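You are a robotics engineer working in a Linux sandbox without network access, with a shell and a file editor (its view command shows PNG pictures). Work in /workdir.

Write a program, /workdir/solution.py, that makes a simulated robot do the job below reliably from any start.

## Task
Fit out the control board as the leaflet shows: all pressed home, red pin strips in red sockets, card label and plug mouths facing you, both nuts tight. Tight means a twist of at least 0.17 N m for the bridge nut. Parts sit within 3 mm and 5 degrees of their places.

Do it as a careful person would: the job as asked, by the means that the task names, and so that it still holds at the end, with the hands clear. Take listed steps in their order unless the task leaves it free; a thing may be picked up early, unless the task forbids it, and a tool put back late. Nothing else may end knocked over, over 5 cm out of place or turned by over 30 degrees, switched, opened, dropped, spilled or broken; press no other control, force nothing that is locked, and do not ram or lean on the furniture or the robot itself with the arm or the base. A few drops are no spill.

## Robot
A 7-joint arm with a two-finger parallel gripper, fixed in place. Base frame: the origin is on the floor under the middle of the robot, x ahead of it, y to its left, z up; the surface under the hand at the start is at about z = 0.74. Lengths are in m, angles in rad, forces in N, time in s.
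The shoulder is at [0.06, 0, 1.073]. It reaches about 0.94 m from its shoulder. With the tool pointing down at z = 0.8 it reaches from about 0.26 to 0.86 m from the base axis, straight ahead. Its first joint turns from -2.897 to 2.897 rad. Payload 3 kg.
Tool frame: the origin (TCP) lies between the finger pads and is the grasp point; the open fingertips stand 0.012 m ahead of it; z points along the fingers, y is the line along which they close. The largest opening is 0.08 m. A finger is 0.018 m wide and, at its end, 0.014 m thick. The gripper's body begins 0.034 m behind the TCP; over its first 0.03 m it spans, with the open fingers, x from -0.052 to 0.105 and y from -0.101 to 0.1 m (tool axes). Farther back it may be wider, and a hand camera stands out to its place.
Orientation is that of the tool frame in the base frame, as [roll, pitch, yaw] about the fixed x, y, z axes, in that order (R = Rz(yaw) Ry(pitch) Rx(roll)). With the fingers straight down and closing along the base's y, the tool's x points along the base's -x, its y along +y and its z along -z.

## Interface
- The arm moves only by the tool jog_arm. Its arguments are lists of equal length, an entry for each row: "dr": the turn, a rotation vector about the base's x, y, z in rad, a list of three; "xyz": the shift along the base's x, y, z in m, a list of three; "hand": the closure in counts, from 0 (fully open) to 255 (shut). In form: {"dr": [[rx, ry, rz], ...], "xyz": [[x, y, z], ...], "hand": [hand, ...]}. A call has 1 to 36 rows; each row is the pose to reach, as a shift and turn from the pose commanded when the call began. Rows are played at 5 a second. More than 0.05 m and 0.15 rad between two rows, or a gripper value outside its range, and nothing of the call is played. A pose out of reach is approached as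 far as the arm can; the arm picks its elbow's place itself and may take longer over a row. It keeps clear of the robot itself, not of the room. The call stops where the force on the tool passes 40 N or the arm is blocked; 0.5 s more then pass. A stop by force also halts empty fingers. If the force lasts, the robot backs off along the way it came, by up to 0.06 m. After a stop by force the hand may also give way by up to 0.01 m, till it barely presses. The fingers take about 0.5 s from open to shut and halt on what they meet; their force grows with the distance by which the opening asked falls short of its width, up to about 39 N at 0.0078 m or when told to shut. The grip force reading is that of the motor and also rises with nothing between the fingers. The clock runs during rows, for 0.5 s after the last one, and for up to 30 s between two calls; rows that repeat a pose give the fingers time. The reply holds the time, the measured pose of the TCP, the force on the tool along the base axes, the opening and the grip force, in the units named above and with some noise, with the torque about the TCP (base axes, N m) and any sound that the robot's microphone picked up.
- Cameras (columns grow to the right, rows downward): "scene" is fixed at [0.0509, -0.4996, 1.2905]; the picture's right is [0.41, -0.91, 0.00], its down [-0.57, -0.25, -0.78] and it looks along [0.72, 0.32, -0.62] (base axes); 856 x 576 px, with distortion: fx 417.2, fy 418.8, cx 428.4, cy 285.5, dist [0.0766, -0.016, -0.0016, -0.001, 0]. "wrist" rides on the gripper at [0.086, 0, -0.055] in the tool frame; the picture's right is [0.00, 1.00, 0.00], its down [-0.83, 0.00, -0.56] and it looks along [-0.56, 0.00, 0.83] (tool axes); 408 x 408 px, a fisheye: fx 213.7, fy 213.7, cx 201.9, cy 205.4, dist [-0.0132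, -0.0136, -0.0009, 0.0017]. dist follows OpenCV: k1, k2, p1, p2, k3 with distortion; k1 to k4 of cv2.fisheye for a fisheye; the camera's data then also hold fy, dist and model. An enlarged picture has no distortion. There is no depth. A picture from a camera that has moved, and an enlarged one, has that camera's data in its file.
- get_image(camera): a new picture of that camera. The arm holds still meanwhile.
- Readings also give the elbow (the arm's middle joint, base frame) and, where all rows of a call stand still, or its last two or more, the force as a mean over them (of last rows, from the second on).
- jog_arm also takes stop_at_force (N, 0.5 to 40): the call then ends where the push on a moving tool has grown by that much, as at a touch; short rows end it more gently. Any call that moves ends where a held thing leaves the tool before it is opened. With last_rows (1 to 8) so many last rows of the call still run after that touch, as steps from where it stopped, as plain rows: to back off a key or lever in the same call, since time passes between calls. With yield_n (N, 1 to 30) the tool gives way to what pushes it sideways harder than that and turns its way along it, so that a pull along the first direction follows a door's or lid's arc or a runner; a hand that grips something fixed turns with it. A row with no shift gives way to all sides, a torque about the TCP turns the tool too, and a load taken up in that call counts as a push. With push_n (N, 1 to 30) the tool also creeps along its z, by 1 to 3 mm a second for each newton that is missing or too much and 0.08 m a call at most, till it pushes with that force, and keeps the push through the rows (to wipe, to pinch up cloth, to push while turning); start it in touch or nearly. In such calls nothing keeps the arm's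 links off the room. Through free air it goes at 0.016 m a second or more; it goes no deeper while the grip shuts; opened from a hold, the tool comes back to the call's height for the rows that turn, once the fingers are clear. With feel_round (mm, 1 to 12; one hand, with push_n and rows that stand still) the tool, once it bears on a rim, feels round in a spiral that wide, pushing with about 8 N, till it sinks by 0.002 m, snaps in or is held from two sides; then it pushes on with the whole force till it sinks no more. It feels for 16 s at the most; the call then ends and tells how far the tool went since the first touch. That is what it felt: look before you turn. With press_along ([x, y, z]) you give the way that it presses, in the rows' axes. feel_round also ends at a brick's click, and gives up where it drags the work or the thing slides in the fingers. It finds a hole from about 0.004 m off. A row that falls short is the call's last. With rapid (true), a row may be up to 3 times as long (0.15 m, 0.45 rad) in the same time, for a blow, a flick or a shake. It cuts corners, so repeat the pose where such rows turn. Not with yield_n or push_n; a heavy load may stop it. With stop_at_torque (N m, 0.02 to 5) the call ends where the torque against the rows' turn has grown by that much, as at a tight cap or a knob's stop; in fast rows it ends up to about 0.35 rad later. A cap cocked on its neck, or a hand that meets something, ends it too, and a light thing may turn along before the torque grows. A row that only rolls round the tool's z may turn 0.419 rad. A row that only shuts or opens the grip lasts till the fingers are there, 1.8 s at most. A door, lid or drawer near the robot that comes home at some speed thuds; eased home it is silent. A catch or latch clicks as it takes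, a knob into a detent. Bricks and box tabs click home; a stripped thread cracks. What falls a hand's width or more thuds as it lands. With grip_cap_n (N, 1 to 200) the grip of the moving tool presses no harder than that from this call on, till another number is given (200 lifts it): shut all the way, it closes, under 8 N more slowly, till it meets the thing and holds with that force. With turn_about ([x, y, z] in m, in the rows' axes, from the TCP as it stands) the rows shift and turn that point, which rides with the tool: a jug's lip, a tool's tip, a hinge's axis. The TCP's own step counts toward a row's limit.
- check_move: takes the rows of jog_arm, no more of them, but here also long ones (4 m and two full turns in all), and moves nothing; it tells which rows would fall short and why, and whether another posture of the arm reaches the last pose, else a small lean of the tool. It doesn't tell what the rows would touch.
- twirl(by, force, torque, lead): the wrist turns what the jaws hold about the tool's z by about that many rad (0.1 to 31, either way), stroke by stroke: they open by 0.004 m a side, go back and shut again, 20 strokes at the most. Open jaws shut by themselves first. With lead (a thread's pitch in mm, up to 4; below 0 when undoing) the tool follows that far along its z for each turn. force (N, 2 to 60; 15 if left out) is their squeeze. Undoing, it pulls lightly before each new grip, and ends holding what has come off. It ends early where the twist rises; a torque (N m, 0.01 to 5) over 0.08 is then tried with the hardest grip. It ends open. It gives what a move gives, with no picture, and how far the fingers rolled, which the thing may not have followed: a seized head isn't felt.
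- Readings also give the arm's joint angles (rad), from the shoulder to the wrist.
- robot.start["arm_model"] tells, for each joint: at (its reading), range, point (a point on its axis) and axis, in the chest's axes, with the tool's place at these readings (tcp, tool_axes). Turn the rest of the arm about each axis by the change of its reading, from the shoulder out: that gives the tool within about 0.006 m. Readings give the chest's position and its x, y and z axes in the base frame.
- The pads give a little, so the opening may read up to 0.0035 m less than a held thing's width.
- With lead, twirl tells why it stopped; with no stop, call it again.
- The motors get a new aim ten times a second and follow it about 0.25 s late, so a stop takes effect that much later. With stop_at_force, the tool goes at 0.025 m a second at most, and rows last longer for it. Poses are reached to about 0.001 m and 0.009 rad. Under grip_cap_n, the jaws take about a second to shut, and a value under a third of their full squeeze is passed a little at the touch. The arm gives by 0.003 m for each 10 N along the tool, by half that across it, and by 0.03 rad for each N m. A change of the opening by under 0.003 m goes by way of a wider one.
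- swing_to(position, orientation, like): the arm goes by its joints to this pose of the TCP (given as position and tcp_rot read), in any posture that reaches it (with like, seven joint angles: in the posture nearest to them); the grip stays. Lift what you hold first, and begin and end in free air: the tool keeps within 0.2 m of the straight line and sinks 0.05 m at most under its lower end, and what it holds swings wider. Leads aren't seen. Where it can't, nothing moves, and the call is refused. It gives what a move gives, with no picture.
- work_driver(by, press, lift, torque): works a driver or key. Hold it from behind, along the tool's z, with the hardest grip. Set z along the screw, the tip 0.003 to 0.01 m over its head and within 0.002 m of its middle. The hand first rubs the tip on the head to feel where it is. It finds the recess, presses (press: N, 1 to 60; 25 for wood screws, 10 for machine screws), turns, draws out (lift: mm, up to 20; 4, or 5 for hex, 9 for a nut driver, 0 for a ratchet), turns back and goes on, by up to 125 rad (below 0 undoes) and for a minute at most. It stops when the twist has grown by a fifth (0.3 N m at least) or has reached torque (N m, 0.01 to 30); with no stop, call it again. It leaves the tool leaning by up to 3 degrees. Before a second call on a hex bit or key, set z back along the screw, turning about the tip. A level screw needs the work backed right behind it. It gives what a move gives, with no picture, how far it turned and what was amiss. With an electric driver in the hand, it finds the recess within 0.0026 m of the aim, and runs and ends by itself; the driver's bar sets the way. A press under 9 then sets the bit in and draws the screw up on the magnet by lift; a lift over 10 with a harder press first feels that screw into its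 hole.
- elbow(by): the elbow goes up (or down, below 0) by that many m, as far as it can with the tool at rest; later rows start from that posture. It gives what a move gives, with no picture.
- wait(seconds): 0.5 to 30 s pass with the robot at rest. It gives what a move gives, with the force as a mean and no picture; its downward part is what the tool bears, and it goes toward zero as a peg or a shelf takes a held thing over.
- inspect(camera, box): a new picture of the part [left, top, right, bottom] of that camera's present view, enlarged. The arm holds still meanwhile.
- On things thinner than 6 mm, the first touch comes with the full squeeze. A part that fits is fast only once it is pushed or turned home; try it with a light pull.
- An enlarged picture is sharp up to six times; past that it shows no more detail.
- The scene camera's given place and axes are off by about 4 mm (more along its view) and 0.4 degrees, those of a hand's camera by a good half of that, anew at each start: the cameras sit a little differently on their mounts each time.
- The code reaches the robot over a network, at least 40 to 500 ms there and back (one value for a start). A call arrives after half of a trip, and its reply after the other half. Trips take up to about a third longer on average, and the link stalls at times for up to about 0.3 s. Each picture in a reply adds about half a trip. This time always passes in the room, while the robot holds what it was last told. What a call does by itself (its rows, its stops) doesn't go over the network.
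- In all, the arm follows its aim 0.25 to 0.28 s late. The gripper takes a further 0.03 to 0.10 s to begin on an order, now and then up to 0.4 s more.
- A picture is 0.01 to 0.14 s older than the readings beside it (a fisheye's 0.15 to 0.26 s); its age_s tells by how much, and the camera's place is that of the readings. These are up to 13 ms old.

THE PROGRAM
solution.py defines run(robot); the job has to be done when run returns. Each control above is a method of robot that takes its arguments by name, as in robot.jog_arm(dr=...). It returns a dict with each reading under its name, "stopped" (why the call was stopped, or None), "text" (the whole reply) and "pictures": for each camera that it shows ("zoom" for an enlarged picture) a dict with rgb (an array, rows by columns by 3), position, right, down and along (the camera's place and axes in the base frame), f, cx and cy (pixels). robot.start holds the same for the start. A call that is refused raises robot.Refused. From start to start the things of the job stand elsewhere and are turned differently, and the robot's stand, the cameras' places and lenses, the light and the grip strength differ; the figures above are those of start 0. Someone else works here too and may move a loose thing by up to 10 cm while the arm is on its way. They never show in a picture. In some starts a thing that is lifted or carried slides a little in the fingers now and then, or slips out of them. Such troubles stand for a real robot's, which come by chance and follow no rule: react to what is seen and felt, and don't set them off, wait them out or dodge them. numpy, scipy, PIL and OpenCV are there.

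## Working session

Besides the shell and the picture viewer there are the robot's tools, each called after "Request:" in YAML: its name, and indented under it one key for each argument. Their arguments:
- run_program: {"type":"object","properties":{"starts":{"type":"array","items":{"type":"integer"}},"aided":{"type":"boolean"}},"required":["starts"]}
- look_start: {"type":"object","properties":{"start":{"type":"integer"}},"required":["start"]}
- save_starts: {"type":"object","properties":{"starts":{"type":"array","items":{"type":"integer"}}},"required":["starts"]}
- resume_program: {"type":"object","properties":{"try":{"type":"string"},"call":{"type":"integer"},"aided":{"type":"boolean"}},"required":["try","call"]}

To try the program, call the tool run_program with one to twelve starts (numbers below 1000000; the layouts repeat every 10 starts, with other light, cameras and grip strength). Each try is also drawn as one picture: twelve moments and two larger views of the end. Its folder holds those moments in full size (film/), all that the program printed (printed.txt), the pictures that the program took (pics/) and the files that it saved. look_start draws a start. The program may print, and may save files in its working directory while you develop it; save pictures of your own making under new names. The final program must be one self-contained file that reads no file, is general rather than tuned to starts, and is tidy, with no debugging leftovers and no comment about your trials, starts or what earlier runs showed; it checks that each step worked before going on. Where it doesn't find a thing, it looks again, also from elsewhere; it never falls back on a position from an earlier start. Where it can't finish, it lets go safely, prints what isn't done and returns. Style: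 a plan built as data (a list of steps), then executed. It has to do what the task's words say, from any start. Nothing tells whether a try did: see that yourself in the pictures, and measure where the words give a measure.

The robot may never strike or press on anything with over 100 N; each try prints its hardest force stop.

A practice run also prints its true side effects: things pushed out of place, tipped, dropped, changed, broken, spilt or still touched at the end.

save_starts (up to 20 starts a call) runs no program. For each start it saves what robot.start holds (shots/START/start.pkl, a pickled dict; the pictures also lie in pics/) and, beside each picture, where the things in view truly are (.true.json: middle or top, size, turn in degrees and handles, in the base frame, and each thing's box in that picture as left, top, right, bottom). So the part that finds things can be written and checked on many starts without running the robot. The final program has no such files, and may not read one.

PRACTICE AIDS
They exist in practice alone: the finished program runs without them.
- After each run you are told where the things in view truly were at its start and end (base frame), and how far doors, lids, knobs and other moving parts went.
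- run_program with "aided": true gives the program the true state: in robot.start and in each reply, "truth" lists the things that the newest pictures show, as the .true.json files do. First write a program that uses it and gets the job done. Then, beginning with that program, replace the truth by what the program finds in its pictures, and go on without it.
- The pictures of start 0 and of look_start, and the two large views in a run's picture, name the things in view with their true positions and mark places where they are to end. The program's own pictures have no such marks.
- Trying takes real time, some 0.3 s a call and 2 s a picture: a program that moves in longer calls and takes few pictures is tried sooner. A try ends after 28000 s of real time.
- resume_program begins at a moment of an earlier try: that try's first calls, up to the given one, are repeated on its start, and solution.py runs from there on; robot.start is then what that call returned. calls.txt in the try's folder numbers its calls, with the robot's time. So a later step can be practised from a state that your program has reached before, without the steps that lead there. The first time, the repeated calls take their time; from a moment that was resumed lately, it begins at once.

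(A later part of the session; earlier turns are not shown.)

Request:
run_program:
  starts: [3,13,23,33,43,53,63,73]
  aided: true

```text
start 3: the program ran to its end; ended at 144 s after 65 calls; force stops 0; side effects: none; picture: runs/032_start3/film.png
truly, at the start (base frame, m): control board middle [0.669, -0.003, 0.77], turned -86.0 degrees; fan bridge middle [0.518, 0.321, 0.758], turned -28.0 degrees; blue stepper driver middle [0.555, 0.147, 0.751], turned 0.0 degrees; blue stepper driver middle [0.737, 0.301, 0.758], turned -132.0 degrees; blue stepper driver middle [0.784, 0.09, 0.751], turned -14.0 degrees; blue stepper driver middle [0.675, 0.459, 0.751], turned 69.0 degrees; gold stepper driver middle [0.555, -0.01, 0.751], turned -131.0 degrees; gold stepper driver middle [0.558, 0.107, 0.751], turned 117.0 degrees; red fuse middle [0.624, -0.208, 0.746], turned 70.0 degrees; blue fuse middle [0.451, -0.244, 0.742], turned 139.0 degrees; terminal plug middle [0.768, -0.228, 0.755], turned -75.0 degrees; terminal plug middle [0.504, -0.305, 0.751], turned -27.0 degrees; terminal plug middle [0.622, -0.249, 0.755], turned 33.0 degrees; plug-in relay middle [0.403, -0.327, 0.755], turned -146.0 degrees; radio module middle [0.633, -0.475, 0.748], turned 4.0 degrees; memory card middle [0.582, -0.317, 0.76], turned -90.0 degrees
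truly, at the end (base frame, m): control board middle [0.669, -0.003, 0.77], turned -86.0 degrees; fan bridge middle [0.518, 0.313, 0.758], turned -27.0 degrees; blue stepper driver middle [0.555, 0.14, 0.751], turned 3.0 degrees; blue stepper driver middle [0.741, 0.304, 0.759], turned -131.0 degrees; blue stepper driver middle [0.784, 0.09, 0.751], turned -14.0 degrees; blue stepper driver middle [0.675, 0.459, 0.751], turned 69.0 degrees; gold stepper driver middle [0.555, -0.01, 0.751], turned -131.0 degrees; gold stepper driver middle [0.558, 0.107, 0.751], turned 117.0 degrees; blue fuse middle [0.451, -0.244, 0.742], turned 139.0 degrees; terminal plug middle [0.504, -0.305, 0.751], turned -27.0 degrees; plug-in relay middle [0.403, -0.327, 0.755], turned -146.0 degrees; bridge nut middle [0.507, -0.051, 0.746], turned 17.0 degrees; bridge nut middle [0.388, -0.193, 0.746], turned -5.0 degrees; control board parts tray middle [0.655, 0.281, 0.747], turned -88.0 degrees; control board leaflet middle [0.913, -0.022, 0.873], turned -90.0 degrees

start 13: the program ran to its end; ended at 170 s after 65 calls; force stops 0; side effects: none; picture: runs/032_start13/film.png
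truly, at the start (base frame, m): control board middle [0.669, -0.003, 0.77], turned -86.0 degrees; fan bridge middle [0.518, 0.321, 0.758], turned -28.0 degrees; blue stepper driver middle [0.555, 0.147, 0.751], turned 0.0 degrees; blue stepper driver middle [0.737, 0.301, 0.758], turned -132.0 degrees; blue stepper driver middle [0.784, 0.09, 0.751], turned -14.0 degrees; blue stepper driver middle [0.675, 0.459, 0.751], turned 69.0 degrees; gold stepper driver middle [0.555, -0.01, 0.751], turned -131.0 degrees; gold stepper driver middle [0.558, 0.107, 0.751], turned 117.0 degrees; red fuse middle [0.624, -0.208, 0.746], turned 70.0 degrees; blue fuse middle [0.451, -0.244, 0.742], turned 139.0 degrees; terminal plug middle [0.768, -0.228, 0.755], turned -75.0 degrees; terminal plug middle [0.504, -0.305, 0.751], turned -27.0 degrees; terminal plug middle [0.622, -0.249, 0.755], turned 33.0 degrees; plug-in relay middle [0.403, -0.327, 0.755], turned -146.0 degrees; radio module middle [0.633, -0.475, 0.748], turned 4.0 degrees; memory card middle [0.582, -0.317, 0.76], turned -90.0 degrees
truly, at the end (base frame, m): control board middle [0.669, -0.003, 0.77], turned -86.0 degrees; fan bridge middle [0.506, 0.306, 0.757], turned -27.0 degrees; blue stepper driver middle [0.555, 0.137, 0.751], turned 3.0 degrees; blue stepper driver middle [0.738, 0.3, 0.762], turned -132.0 degrees; blue stepper driver middle [0.784, 0.09, 0.751], turned -14.0 degrees; blue stepper driver middle [0.675, 0.459, 0.751], turned 69.0 degrees; gold stepper driver middle [0.555, -0.01, 0.751], turned -131.0 degrees; gold stepper driver middle [0.558, 0.107, 0.751], turned 117.0 degrees; blue fuse middle [0.451, -0.244, 0.742], turned 139.0 degrees; terminal plug middle [0.504, -0.305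, 0.751], turned -27.0 degrees; plug-in relay middle [0.403, -0.327, 0.755], turned -146.0 degrees; bridge nut middle [0.507, -0.051, 0.746], turned 17.0 degrees; bridge nut middle [0.388, -0.193, 0.746], turned -5.0 degrees; control board parts tray middle [0.65, 0.275, 0.747], turned -87.0 degrees; control board leaflet middle [0.913, -0.022, 0.873], turned -90.0 degrees

start 23: the program ran to its end; ended at 60 s after 29 calls; force stops 0; side effects: board driver1 is still touched; picture: runs/032_start23/film.png
truly, at the start (base frame, m): control board middle [0.669, -0.003, 0.77], turned -86.0 degrees; fan bridge middle [0.518, 0.321, 0.758], turned -28.0 degrees; blue stepper driver middle [0.555, 0.147, 0.751], turned 0.0 degrees; blue stepper driver middle [0.737, 0.301, 0.758], turned -132.0 degrees; blue stepper driver middle [0.784, 0.09, 0.751], turned -14.0 degrees; blue stepper driver middle [0.675, 0.459, 0.751], turned 69.0 degrees; gold stepper driver middle [0.555, -0.01, 0.751], turned -131.0 degrees; gold stepper driver middle [0.558, 0.107, 0.751], turned 117.0 degrees; red fuse middle [0.624, -0.208, 0.746], turned 70.0 degrees; blue fuse middle [0.451, -0.244, 0.742], turned 139.0 degrees; yellow fuse middle [0.822, -0.304, 0.742], turned -47.0 degrees; terminal plug middle [0.768, -0.228, 0.755], turned -75.0 degrees; terminal plug middle [0.504, -0.305, 0.751], turned -27.0 degrees; terminal plug middle [0.622, -0.249, 0.755], turned 33.0 degrees; plug-in relay middle [0.403, -0.327, 0.755], turned -146.0 degrees; radio module middle [0.633, -0.475, 0.748], turned 4.0 degrees
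truly, at the end (base frame, m): control board middle [0.669, -0.003, 0.77], turned -86.0 degrees; fan bridge middle [0.525, 0.324, 0.758], turned -27.0 degrees; blue stepper driver middle [0.555, 0.147, 0.751], turned 0.0 degrees; blue stepper driver middle [0.743, 0.305, 0.785], turned -135.0 degrees; blue stepper driver middle [0.675, 0.459, 0.751], turned 69.0 degrees; gold stepper driver middle [0.555, -0.01, 0.751], turned -131.0 degrees; gold stepper driver middle [0.558, 0.107, 0.751], turned 117.0 degrees; red fuse middle [0.624, -0.208, 0.746], turned 70.0 degrees; blue fuse middle [0.451, -0.244, 0.742], turned 139.0 degrees; yellow fuse middle [0.822, -0.304, 0.742], turned -47.0 degrees; terminal plug middle [0.768, -0.228, 0.755], turned -75.0 degrees; terminal plug middle [0.504, -0.305, 0.751], turned -27.0 degrees; terminal plug middle [0.622, -0.249, 0.755], turned 33.0 degrees; plug-in relay middle [0.403, -0.327, 0.755], turned -146.0 degrees; radio module middle [0.633, -0.475, 0.748], turned 4.0 degrees; memory card middle [0.582, -0.317, 0.76], turned -90.0 degrees
2 free in round 2

start 33: the program ran to its end; ended at 104 s after 63 calls; force stops 0; side effects: none; picture: runs/032_start33/film.png
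truly, at the start (base frame, m): control board middle [0.669, -0.002, 0.77], turned -86.0 degrees; fan bridge middle [0.518, 0.321, 0.758], turned -28.0 degrees; blue stepper driver middle [0.555, 0.147, 0.751], turned 0.0 degrees; blue stepper driver middle [0.737, 0.302, 0.758], turned -132.0 degrees; blue stepper driver middle [0.784, 0.09, 0.751], turned -14.0 degrees; blue stepper driver middle [0.675, 0.459, 0.751], turned 69.0 degrees; gold stepper driver middle [0.555, -0.01, 0.751], turned -131.0 degrees; gold stepper driver middle [0.558, 0.107, 0.751], turned 117.0 degrees; red fuse middle [0.624, -0.207, 0.746], turned 70.0 degrees; blue fuse middle [0.451, -0.243, 0.742], turned 139.0 degrees; yellow fuse middle [0.822, -0.304, 0.742], turned -47.0 degrees; terminal plug middle [0.768, -0.228, 0.755], turned -75.0 degrees; terminal plug middle [0.504, -0.305, 0.751], turned -27.0 degrees; terminal plug middle [0.622, -0.249, 0.755], turned 33.0 degrees; plug-in relay middle [0.404, -0.327, 0.755], turned -146.0 degrees; radio module middle [0.633, -0.475, 0.748], turned 4.0 degrees
truly, at the end (base frame, m): control board middle [0.669, -0.002, 0.77], turned -86.0 degrees; fan bridge middle [0.51, 0.31, 0.758], turned -28.0 degrees; blue stepper driver middle [0.554, 0.14, 0.751], turned 2.0 degrees; blue stepper driver middle [0.737, 0.3, 0.757], turned -132.0 degrees; blue stepper driver middle [0.784, 0.09, 0.751], turned -14.0 degrees; blue stepper driver middle [0.675, 0.459, 0.751], turned 69.0 degrees; gold stepper driver middle [0.555, -0.01, 0.751], turned -131.0 degrees; gold stepper driver middle [0.558, 0.107, 0.751], turned 117.0 degrees; blue fuse middle [0.451, -0.243, 0.742], turned 139.0 degrees; terminal plug middle [0.768, -0.228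, 0.755], turned -75.0 degrees; terminal plug middle [0.504, -0.305, 0.751], turned -27.0 degrees; terminal plug middle [0.622, -0.249, 0.755], turned 33.0 degrees; plug-in relay middle [0.404, -0.327, 0.755], turned -146.0 degrees; radio module middle [0.633, -0.475, 0.748], turned 4.0 degrees; memory card middle [0.582, -0.317, 0.76], turned -90.0 degrees; memory stick middle [0.581, -0.375, 0.764], turned -90.0 degrees

start 43: the program ran to its end; ended at 148 s after 63 calls; force stops 0; side effects: none; picture: runs/032_start43/film.png
truly, at the start (base frame, m): control board middle [0.669, -0.002, 0.77], turned -86.0 degrees; fan bridge middle [0.518, 0.321, 0.758], turned -28.0 degrees; blue stepper driver middle [0.555, 0.147, 0.751], turned 0.0 degrees; blue stepper driver middle [0.737, 0.302, 0.758], turned -132.0 degrees; blue stepper driver middle [0.784, 0.09, 0.751], turned -14.0 degrees; blue stepper driver middle [0.675, 0.459, 0.751], turned 69.0 degrees; gold stepper driver middle [0.555, -0.01, 0.751], turned -131.0 degrees; gold stepper driver middle [0.558, 0.107, 0.751], turned 117.0 degrees; red fuse middle [0.624, -0.207, 0.746], turned 70.0 degrees; blue fuse middle [0.451, -0.243, 0.742], turned 139.0 degrees; terminal plug middle [0.768, -0.228, 0.755], turned -75.0 degrees; terminal plug middle [0.504, -0.305, 0.751], turned -27.0 degrees; terminal plug middle [0.622, -0.249, 0.755], turned 33.0 degrees; plug-in relay middle [0.404, -0.327, 0.755], turned -146.0 degrees; radio module middle [0.633, -0.475, 0.748], turned 4.0 degrees; memory card middle [0.582, -0.317, 0.76], turned -90.0 degrees
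truly, at the end (base frame, m): control board middle [0.669, -0.002, 0.77], turned -86.0 degrees; fan bridge middle [0.516, 0.312, 0.758], turned -27.0 degrees; blue stepper driver middle [0.556, 0.141, 0.751], turned 2.0 degrees; blue stepper driver middle [0.739, 0.302, 0.759], turned -132.0 degrees; blue stepper driver middle [0.784, 0.09, 0.751], turned -14.0 degrees; blue stepper driver middle [0.675, 0.459, 0.751], turned 69.0 degrees; gold stepper driver middle [0.555, -0.01, 0.751], turned -131.0 degrees; gold stepper driver middle [0.558, 0.107, 0.751], turned 117.0 degrees; red fuse middle [0.624, -0.207, 0.746], turned 70.0 degrees; blue fuse middle [0.451, -0.243, 0.742], turned 139.0 degrees; terminal plug middle [0.768, -0.228, 0.755], turned -75.0 degrees; terminal plug middle [0.504, -0.305, 0.751], turned -27.0 degrees; terminal plug middle [0.622, -0.249, 0.755], turned 33.0 degrees; plug-in relay middle [0.404, -0.327, 0.755], turned -146.0 degrees; radio module middle [0.633, -0.475, 0.748], turned 4.0 degrees; memory card middle [0.582, -0.317, 0.76], turned -90.0 degrees

start 53: the program ran to its end; ended at 145 s after 65 calls; force stops 0; side effects: none; picture: runs/032_start53/film.png
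truly, at the start (base frame, m): control board middle [0.669, -0.002, 0.77], turned -86.0 degrees; fan bridge middle [0.518, 0.321, 0.758], turned -28.0 degrees; blue stepper driver middle [0.555, 0.147, 0.751], turned 0.0 degrees; blue stepper driver middle [0.737, 0.302, 0.758], turned -132.0 degrees; blue stepper driver middle [0.784, 0.09, 0.751], turned -14.0 degrees; blue stepper driver middle [0.675, 0.459, 0.751], turned 69.0 degrees; gold stepper driver middle [0.555, -0.01, 0.751], turned -131.0 degrees; gold stepper driver middle [0.558, 0.107, 0.751], turned 117.0 degrees; red fuse middle [0.624, -0.207, 0.746], turned 70.0 degrees; blue fuse middle [0.451, -0.243, 0.742], turned 139.0 degrees; terminal plug middle [0.768, -0.228, 0.755], turned -75.0 degrees; terminal plug middle [0.504, -0.305, 0.751], turned -27.0 degrees; terminal plug middle [0.622, -0.249, 0.755], turned 33.0 degrees; plug-in relay middle [0.404, -0.327, 0.755], turned -146.0 degrees; radio module middle [0.633, -0.475, 0.748], turned 4.0 degrees; memory card middle [0.582, -0.317, 0.76], turned -90.0 degrees
truly, at the end (base frame, m): control board middle [0.669, -0.002, 0.77], turned -86.0 degrees; fan bridge middle [0.512, 0.314, 0.758], turned -27.0 degrees; blue stepper driver middle [0.555, 0.144, 0.751], turned 2.0 degrees; blue stepper driver middle [0.74, 0.303, 0.758], turned -132.0 degrees; blue stepper driver middle [0.784, 0.09, 0.751], turned -14.0 degrees; blue stepper driver middle [0.675, 0.459, 0.751], turned 69.0 degrees; gold stepper driver middle [0.555, -0.01, 0.751], turned -131.0 degrees; gold stepper driver middle [0.558, 0.107, 0.751], turned 117.0 degrees; red fuse middle [0.624, -0.207, 0.746], turned 70.0 degrees; blue fuse middle [0.451, -0.243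, 0.742], turned 139.0 degrees; terminal plug middle [0.768, -0.228, 0.755], turned -75.0 degrees; terminal plug middle [0.504, -0.305, 0.751], turned -27.0 degrees; terminal plug middle [0.622, -0.249, 0.755], turned 33.0 degrees; plug-in relay middle [0.404, -0.327, 0.755], turned -146.0 degrees; radio module middle [0.633, -0.475, 0.748], turned 4.0 degrees; memory card middle [0.582, -0.317, 0.76], turned -90.0 degrees

start 63: the program ran to its end; ended at 67 s after 33 calls; force stops 0; side effects: board driver1 is still touched; picture: runs/032_start63/film.png
truly, at the start (base frame, m): control board middle [0.669, -0.003, 0.77], turned -86.0 degrees; fan bridge middle [0.518, 0.321, 0.758], turned -28.0 degrees; blue stepper driver middle [0.555, 0.147, 0.751], turned 0.0 degrees; blue stepper driver middle [0.737, 0.301, 0.758], turned -132.0 degrees; blue stepper driver middle [0.784, 0.09, 0.751], turned -14.0 degrees; blue stepper driver middle [0.675, 0.459, 0.751], turned 69.0 degrees; gold stepper driver middle [0.555, -0.01, 0.751], turned -131.0 degrees; gold stepper driver middle [0.558, 0.107, 0.751], turned 117.0 degrees; red fuse middle [0.624, -0.208, 0.746], turned 70.0 degrees; blue fuse middle [0.451, -0.244, 0.742], turned 139.0 degrees; yellow fuse middle [0.822, -0.304, 0.742], turned -47.0 degrees; terminal plug middle [0.768, -0.228, 0.755], turned -75.0 degrees; terminal plug middle [0.504, -0.305, 0.751], turned -27.0 degrees; terminal plug middle [0.622, -0.249, 0.755], turned 33.0 degrees; plug-in relay middle [0.403, -0.327, 0.755], turned -146.0 degrees; radio module middle [0.633, -0.475, 0.748], turned 4.0 degrees
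truly, at the end (base frame, m): control board middle [0.669, -0.003, 0.77], turned -86.0 degrees; fan bridge middle [0.528, 0.347, 0.758], turned -24.0 degrees; blue stepper driver middle [0.555, 0.147, 0.751], turned 0.0 degrees; blue stepper driver middle [0.742, 0.306, 0.783], turned -131.0 degrees; blue stepper driver middle [0.784, 0.09, 0.751], turned -14.0 degrees; blue stepper driver middle [0.675, 0.459, 0.751], turned 69.0 degrees; gold stepper driver middle [0.555, -0.01, 0.751], turned -131.0 degrees; gold stepper driver middle [0.558, 0.107, 0.751], turned 117.0 degrees; red fuse middle [0.624, -0.208, 0.746], turned 70.0 degrees; blue fuse middle [0.451, -0.244, 0.742], turned 139.0 degrees; yellow fuse middle [0.822, -0.304, 0.742], turned -47.0 degrees; terminal plug middle [0.768, -0.228, 0.755], turned -75.0 degrees; terminal plug middle [0.504, -0.305, 0.751], turned -27.0 degrees; terminal plug middle [0.622, -0.249, 0.755], turned 33.0 degrees; plug-in relay middle [0.403, -0.327, 0.755], turned -146.0 degrees; radio module middle [0.633, -0.475, 0.748], turned 4.0 degrees
2 free in round 2

start 73: the program ran to its end; ended at 113 s after 62 calls; force stops 0; side effects: none; picture: runs/032_start73/film.png
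truly, at the start (base frame, m): control board middle [0.669, -0.003, 0.77], turned -86.0 degrees; fan bridge middle [0.518, 0.321, 0.758], turned -28.0 degrees; blue stepper driver middle [0.555, 0.147, 0.751], turned 0.0 degrees; blue stepper driver middle [0.737, 0.301, 0.758], turned -132.0 degrees; blue stepper driver middle [0.784, 0.09, 0.751], turned -14.0 degrees; blue stepper driver middle [0.675, 0.459, 0.751], turned 69.0 degrees; gold stepper driver middle [0.555, -0.01, 0.751], turned -131.0 degrees; gold stepper driver middle [0.558, 0.107, 0.751], turned 117.0 degrees; red fuse middle [0.624, -0.208, 0.746], turned 70.0 degrees; blue fuse middle [0.451, -0.244, 0.742], turned 139.0 degrees; yellow fuse middle [0.822, -0.304, 0.742], turned -47.0 degrees; terminal plug middle [0.768, -0.228, 0.755], turned -75.0 degrees; terminal plug middle [0.504, -0.305, 0.751], turned -27.0 degrees; terminal plug middle [0.622, -0.249, 0.755], turned 33.0 degrees; plug-in relay middle [0.403, -0.327, 0.755], turned -146.0 degrees; radio module middle [0.633, -0.475, 0.748], turned 4.0 degrees
truly, at the end (base frame, m): control board middle [0.669, -0.003, 0.77], turned -86.0 degrees; fan bridge middle [0.51, 0.311, 0.758], turned -27.0 degrees; blue stepper driver middle [0.554, 0.141, 0.751], turned 2.0 degrees; blue stepper driver middle [0.738, 0.305, 0.757], turned -131.0 degrees; blue stepper driver middle [0.675, 0.459, 0.751], turned 69.0 degrees; gold stepper driver middle [0.555, -0.01, 0.751], turned -131.0 degrees; gold stepper driver middle [0.558, 0.107, 0.751], turned 117.0 degrees; blue fuse middle [0.451, -0.244, 0.742], turned 139.0 degrees; terminal plug middle [0.768, -0.228, 0.755], turned -75.0 degrees; terminal plug middle [0.504, -0.305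, 0.751], turned -27.0 degrees; terminal plug middle [0.622, -0.249, 0.755], turned 33.0 degrees; plug-in relay middle [0.403, -0.327, 0.755], turned -146.0 degrees; radio module middle [0.633, -0.475, 0.748], turned 4.0 degrees; memory card middle [0.582, -0.317, 0.76], turned -90.0 degrees; memory stick middle [0.581, -0.375, 0.764], turned -90.0 degrees; bridge nut middle [0.507, -0.051, 0.746], turned 17.0 degrees
```

```bash
cd /workdir; for s in 23 63 3 13; do echo "## $s"; grep -v -E "swing|push|   ! " runs/032_start$s/log.txt | cut -c18-190 | head -24; done
```

```text
## 23
ravel (737.3 300.5 55.2|180.0 -52.0 48.2) err 0.8 [ 0.35 -0.21 -0.16  0.04  3.19  0.81  3.43]
losed z 25.6 F [ 0.6  0.  -0.2] m [0.   0.05 0.02] o 14.5 ([737.0, 302.0, 18.0], -132.0, 2)
evered 64 None z 31.1 F [-1.2 -0.4  7.3] m [-0.09 -1.09  0.23] o 14.2 ([738.0, 302.0, 20.0], -133.0, 14)
IFT 0 z 38.5 F [ 0.2  0.1 -1.8] m [-0.02 -0.06 -0.1 ] o 14.2 ([739.0, 303.0, 27.0], -134.0, 17)
losed z 25.8 F [ 0.2  0.2 -0. ] m [-0.    0.03  0.03] o 14.6 ([739.0, 303.0, 21.0], -134.0, 17)
evered 65 None z 32.2 F [-2.5 -1.3  6.6] m [-0.18 -1.39  0.15] o 14.1 ([739.0, 303.0, 22.0], -134.0, 31)
IFT 1 z 40.6 F [-0.6 -0.3 -1.2] m [ 0.01 -0.36 -0.09] o 14.1 ([740.0, 305.0, 31.0], -134.0, 33)
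losed z 26.8 F [0.2 0.3 1.5] m [-0.06  0.02  0.03] o 15.2 ([741.0, 305.0, 23.0], -133.0, 31)
evered 67 None z 34.3 F [-0.3 -0.   6.2] m [ 0.08 -1.43  0.06] o 14.1 ([742.0, 305.0, 25.0], -135.0, 45)
IFT 2 z 43.8 F [-0.1  0.1 -0.2] m [ 0.   -0.01  0.03] o 14.1 ([743.0, 305.0, 35.0], -135.0, 48)
IFT more z 54.0 F [ 0.   0.  -0.4] m [0.01 0.   0.03] o 14.1 ([743.0, 305.0, 45.0], -135.0, 48)
## 63
ravel (737.3 300.5 55.2|180.0 -52.0 48.2) err 0.7 [ 0.43 -0.22 -0.25  0.05  3.21  0.84  3.47]
losed z 24.4 F [0.4 0.3 0.1] m [-0.01 -0.04 -0.  ] o 14.3 ([738.0, 301.0, 18.0], -132.0, 2)
evered 63 None z 30.1 F [-1.7 -0.3  8.2] m [-0.14 -1.62  0.15] o 14.2 ([738.0, 301.0, 20.0], -133.0, 18)
IFT 0 z 37.1 F [-0.3  0.1 -0.7] m [-0.08 -0.45 -0.08] o 14.1 ([739.0, 303.0, 27.0], -133.0, 21)
IFT more z 48.3 F [ 0.2  0.5 -2.1] m [-0.07 -0.04 -0.1 ] o 14.1 ([738.0, 303.0, 38.0], -133.0, 22)
losed z 25.3 F [-0.   0.8  0.1] m [-0.02 -0.05  0.06] o 14.5 ([739.0, 303.0, 22.0], -133.0, 20)
evered 65 None z 32.2 F [-1.9 -0.8  7.3] m [-0.09 -1.79  0.16] o 14.2 ([739.0, 300.0, 23.0], -134.0, 39)
IFT 1 z 40.1 F [-0.6 -0.2 -0.5] m [ 0.01 -0.51 -0.08] o 14.2 ([739.0, 302.0, 31.0], -133.0, 41)
IFT more z 50.9 F [ 0.2 -0.2 -0.8] m [ 0.01 -0.03  0.01] o 14.2 ([740.0, 303.0, 42.0], -133.0, 42)
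losed z 27.2 F [1.1 0.4 3.4] m [ 0.19 -0.07 -0.18] o 15.6 ([738.0, 301.0, 16.0], -107.0, 6)
evered 70 None z 37.6 F [0.2 0.4 8.4] m [-0.02 -0.43 -0.09] o 11.3 ([742.0, 306.0, 25.0], -130.0, 22)
IFT 2 z 45.6 F [ 0.1  0.1 -0.2] m [-0.01 -0.03  0.02] o 11.3 ([742.0, 306.0, 33.0], -131.0, 22)
IFT more z 55.5 F [0.1 0.4 0. ] m [ 0.01 -0.04  0.01] o 11.3 ([742.0, 306.0, 43.0], -131.0, 22)
## 3
own z 16.4 F [ 0.4 -0.5  0.2] m [0.05 0.02 0.03] o 23.0 ([738.0, 303.0, 17.0], -134.0, 5)
losed z 17.6 F [-0.  -0.2  0.1] m [0.04 0.   0.05] o 14.3 ([739.0, 302.0, 17.0], -133.0, 3)
olled 14 None z 20.5 F [ 0.3 -0.3  5.8] m [-0.7   0.05  0.17] o 14.3 ([738.0, 303.0, 18.0], -131.0, 9)
olled -14 None z 20.3 F [-0.1  0.2  4.8] m [ 0.85 -0.06  0.1 ] o 14.0 ([742.0, 300.0, 20.0], -133.0, 6)
IFT 0 z 25.8 F [-0.7  0.  -1.6] m [0.04 0.03 0.02] o 14.1 ([739.0, 301.0, 26.0], -132.0, 4)
own z 16.4 F [ 1.5 -1.8  3.9] m [0.05 0.04 0.01] o 22.9 ([738.0, 302.0, 17.0], -132.0, 5)
losed z 17.6 F [-0.2 -0.3  0.2] m [0.01 0.04 0.03] o 14.0 ([739.0, 302.0, 17.0], -132.0, 3)
olled 14 None z 20.8 F [ 0.8 -0.5  5.4] m [-0.73  0.01  0.1 ] o 14.5 ([738.0, 303.0, 18.0], -131.0, 9)
olled -14 None z 20.0 F [-1.3  0.4  4.9] m [ 0.85 -0.04  0.1 ] o 14.0 ([742.0, 300.0, 19.0], -133.0, 7)
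IFT 1 z 25.6 F [-0.5 -0.  -1.6] m [ 0.01  0.02 -0.01] o 14.1 ([738.0, 302.0, 25.0], -132.0, 5)
own z 16.4 F [-1.5 -1.6  5. ] m [-0.01  0.06 -0.01] o 23.2 ([739.0, 302.0, 17.0], -132.0, 5)
losed z 17.3 F [ 0.1 -0.4  0.2] m [-0.    0.03  0.  ] o 14.5 ([740.0, 302.0, 17.0], -132.0, 3)
olled 14 None z 20.6 F [ 0.8 -0.9  5.1] m [-0.76  0.08  0.17] o 14.8 ([738.0, 303.0, 18.0], -131.0, 9)
olled -14 None z 20.2 F [-1.1  0.8  5.1] m [ 0.83 -0.05  0.11] o 14.0 ([742.0, 301.0, 19.0], -132.0, 7)
IFT 2 z 26.6 F [-0.1 -0.1 -1.6] m [-0.01  0.01  0.  ] o 14.1 ([738.0, 302.0, 26.0], -132.0, 5)
own z 16.1 F [ 0.1 -0.2  0.1] m [0.03 0.03 0.04] o 23.2 ([739.0, 302.0, 17.0], -132.0, 5)
losed z 17.2 F [-0.1 -0.2  0.1] m [-0.05  0.07 -0.01] o 14.3 ([740.0, 302.0, 17.0], -132.0, 2)
olled 14 None z 20.6 F [ 0.7 -0.6  5. ] m [-0.74  0.07  0.17] o 14.3 ([738.0, 304.0, 18.0], -130.0, 9)
olled -14 None z 19.9 F [-0.4  0.5  5.3] m [ 0.75 -0.13  0.09] o 14.1 ([742.0, 300.0, 19.0], -133.0, 7)
IFT 3 z 26.3 F [-0.3 -0.2 -1.9] m [0.01 0.01 0.01] o 14.2 ([739.0, 301.0, 26.0], -132.0, 6)
own z 16.2 F [-0.4 -0.7  0.3] m [-0.03  0.03 -0.01] o 23.1 ([740.0, 303.0, 17.0], -132.0, 5)
losed z 18.0 F [ 0.1 -0.2  0.2] m [ 0.01 -0.01  0.03] o 14.3 ([740.0, 303.0, 17.0], -131.0, 3)
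olled 14 None z 20.3 F [-0.2 -1.   5.2] m [-0.92  0.02  0.13] o 14.6 ([740.0, 305.0, 18.0], -131.0, 7)
olled -14 None z 20.0 F [-1.5  0.7  4.9] m [ 0.74 -0.02  0.09] o 14.3 ([743.0, 302.0, 19.0], -133.0, 5)
## 13
ravel (737.3 300.5 59.2|-180.0 0.0 -131.8) err 2.0 [-0.    0.01  0.01 -0.02 -0.02  0.01  0.02]
own z 24.7 F [-1.1 -1.1  4.4] m [0.06 0.07 0.01] o 23.3 ([738.0, 302.0, 17.0], -133.0, 3)
losed z 26.1 F [ 0.3 -0.1  0.3] m [-0.07  0.01  0.05] o 14.3 ([739.0, 302.0, 17.0], -132.0, 4)
olled 24 None z 24.2 F [ 0.2 -0.6  5.9] m [-0.53  0.1   0.12] o 16.9 ([738.0, 304.0, 17.0], -133.0, 7)
olled -24 None z 28.8 F [-0.1 -0.   5. ] m [0.39 0.02 0.18] o 14.6 ([741.0, 301.0, 21.0], -131.0, 14)
IFT 0 z 36.9 F [ 0.4  0.5 -1.6] m [-0.08 -0.01  0.06] o 14.4 ([738.0, 302.0, 28.0], -132.0, 6)
own z 25.0 F [ 0.9  1.3 -0. ] m [-0.01  0.06 -0.01] o 23.3 ([738.0, 302.0, 18.0], -129.0, 4)
losed z 27.4 F [-0.7  0.2  1.2] m [0.06 0.02 0.01] o 11.3 ([738.0, 302.0, 17.0], -132.0, 2)
olled 24 None z 28.8 F [1.4 0.2 5.8] m [-0.45  0.11  0.2 ] o 13.9 ([738.0, 302.0, 17.0], -133.0, 6)
olled -24 None z 30.7 F [-0.6  0.4  5.1] m [0.37 0.02 0.06] o 13.6 ([740.0, 301.0, 18.0], -132.0, 2)
IFT 1 z 39.9 F [-0.2 -0.3 -2. ] m [ 0.06 -0.   -0.02] o 11.1 ([738.0, 301.0, 26.0], -132.0, 2)
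own z 24.7 F [ 0.3  0.8 -0. ] m [-0.01  0.06 -0.01] o 23.3 ([739.0, 302.0, 16.0], -132.0, 4)
losed z 26.2 F [0.1 0.  0.3] m [-0.03  0.04 -0.02] o 14.3 ([738.0, 302.0, 17.0], -132.0, 3)
olled 24 None z 24.1 F [-0.6 -1.3  5.9] m [-0.55  0.04 -0.14] o 16.6 ([737.0, 304.0, 17.0], -133.0, 7)
olled -24 None z 28.8 F [-0.6 -0.   5.5] m [ 0.31 -0.01  0.17] o 14.5 ([740.0, 301.0, 21.0], -131.0, 14)
IFT 2 z 36.8 F [ 0.1 -0.2 -1.8] m [-0.02  0.06  0.01] o 14.4 ([738.0, 303.0, 28.0], -132.0, 4)
own z 24.8 F [0.1 0.4 1. ] m [ 0.   -0.03 -0.02] o 23.2 ([738.0, 301.0, 17.0], -129.0, 2)
losed z 26.3 F [ 0.5 -0.2 -0. ] m [ 0.04 -0.01 -0.01] o 14.3 ([739.0, 301.0, 17.0], -132.0, 3)
olled 24 None z 24.2 F [ 0.6 -1.3  5.8] m [-0.53  0.01 -0.12] o 16.3 ([738.0, 302.0, 17.0], -133.0, 7)
olled -24 None z 28.7 F [-0.6  0.8  5.6] m [ 0.29 -0.01  0.19] o 14.5 ([741.0, 300.0, 22.0], -131.0, 15)
IFT 3 z 36.6 F [-0.3  0.3 -1.6] m [-0.05  0.06  0.  ] o 14.7 ([738.0, 301.0, 28.0], -132.0, 5)
own z 24.6 F [-0.5  0.1  0.1] m [-0.02  0.08 -0.  ] o 23.5 ([738.0, 300.0, 20.0], -130.0, 3)
losed z 26.0 F [ 0.8 -0.3  0.2] m [-0.04  0.03 -0.02] o 14.8 ([737.0, 300.0, 18.0], -131.0, 3)
olled 24 None z 24.2 F [ 0.2 -1.2  5.8] m [-0.43 -0.02 -0.14] o 16.3 ([736.0, 302.0, 18.0], -132.0, 8)
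```

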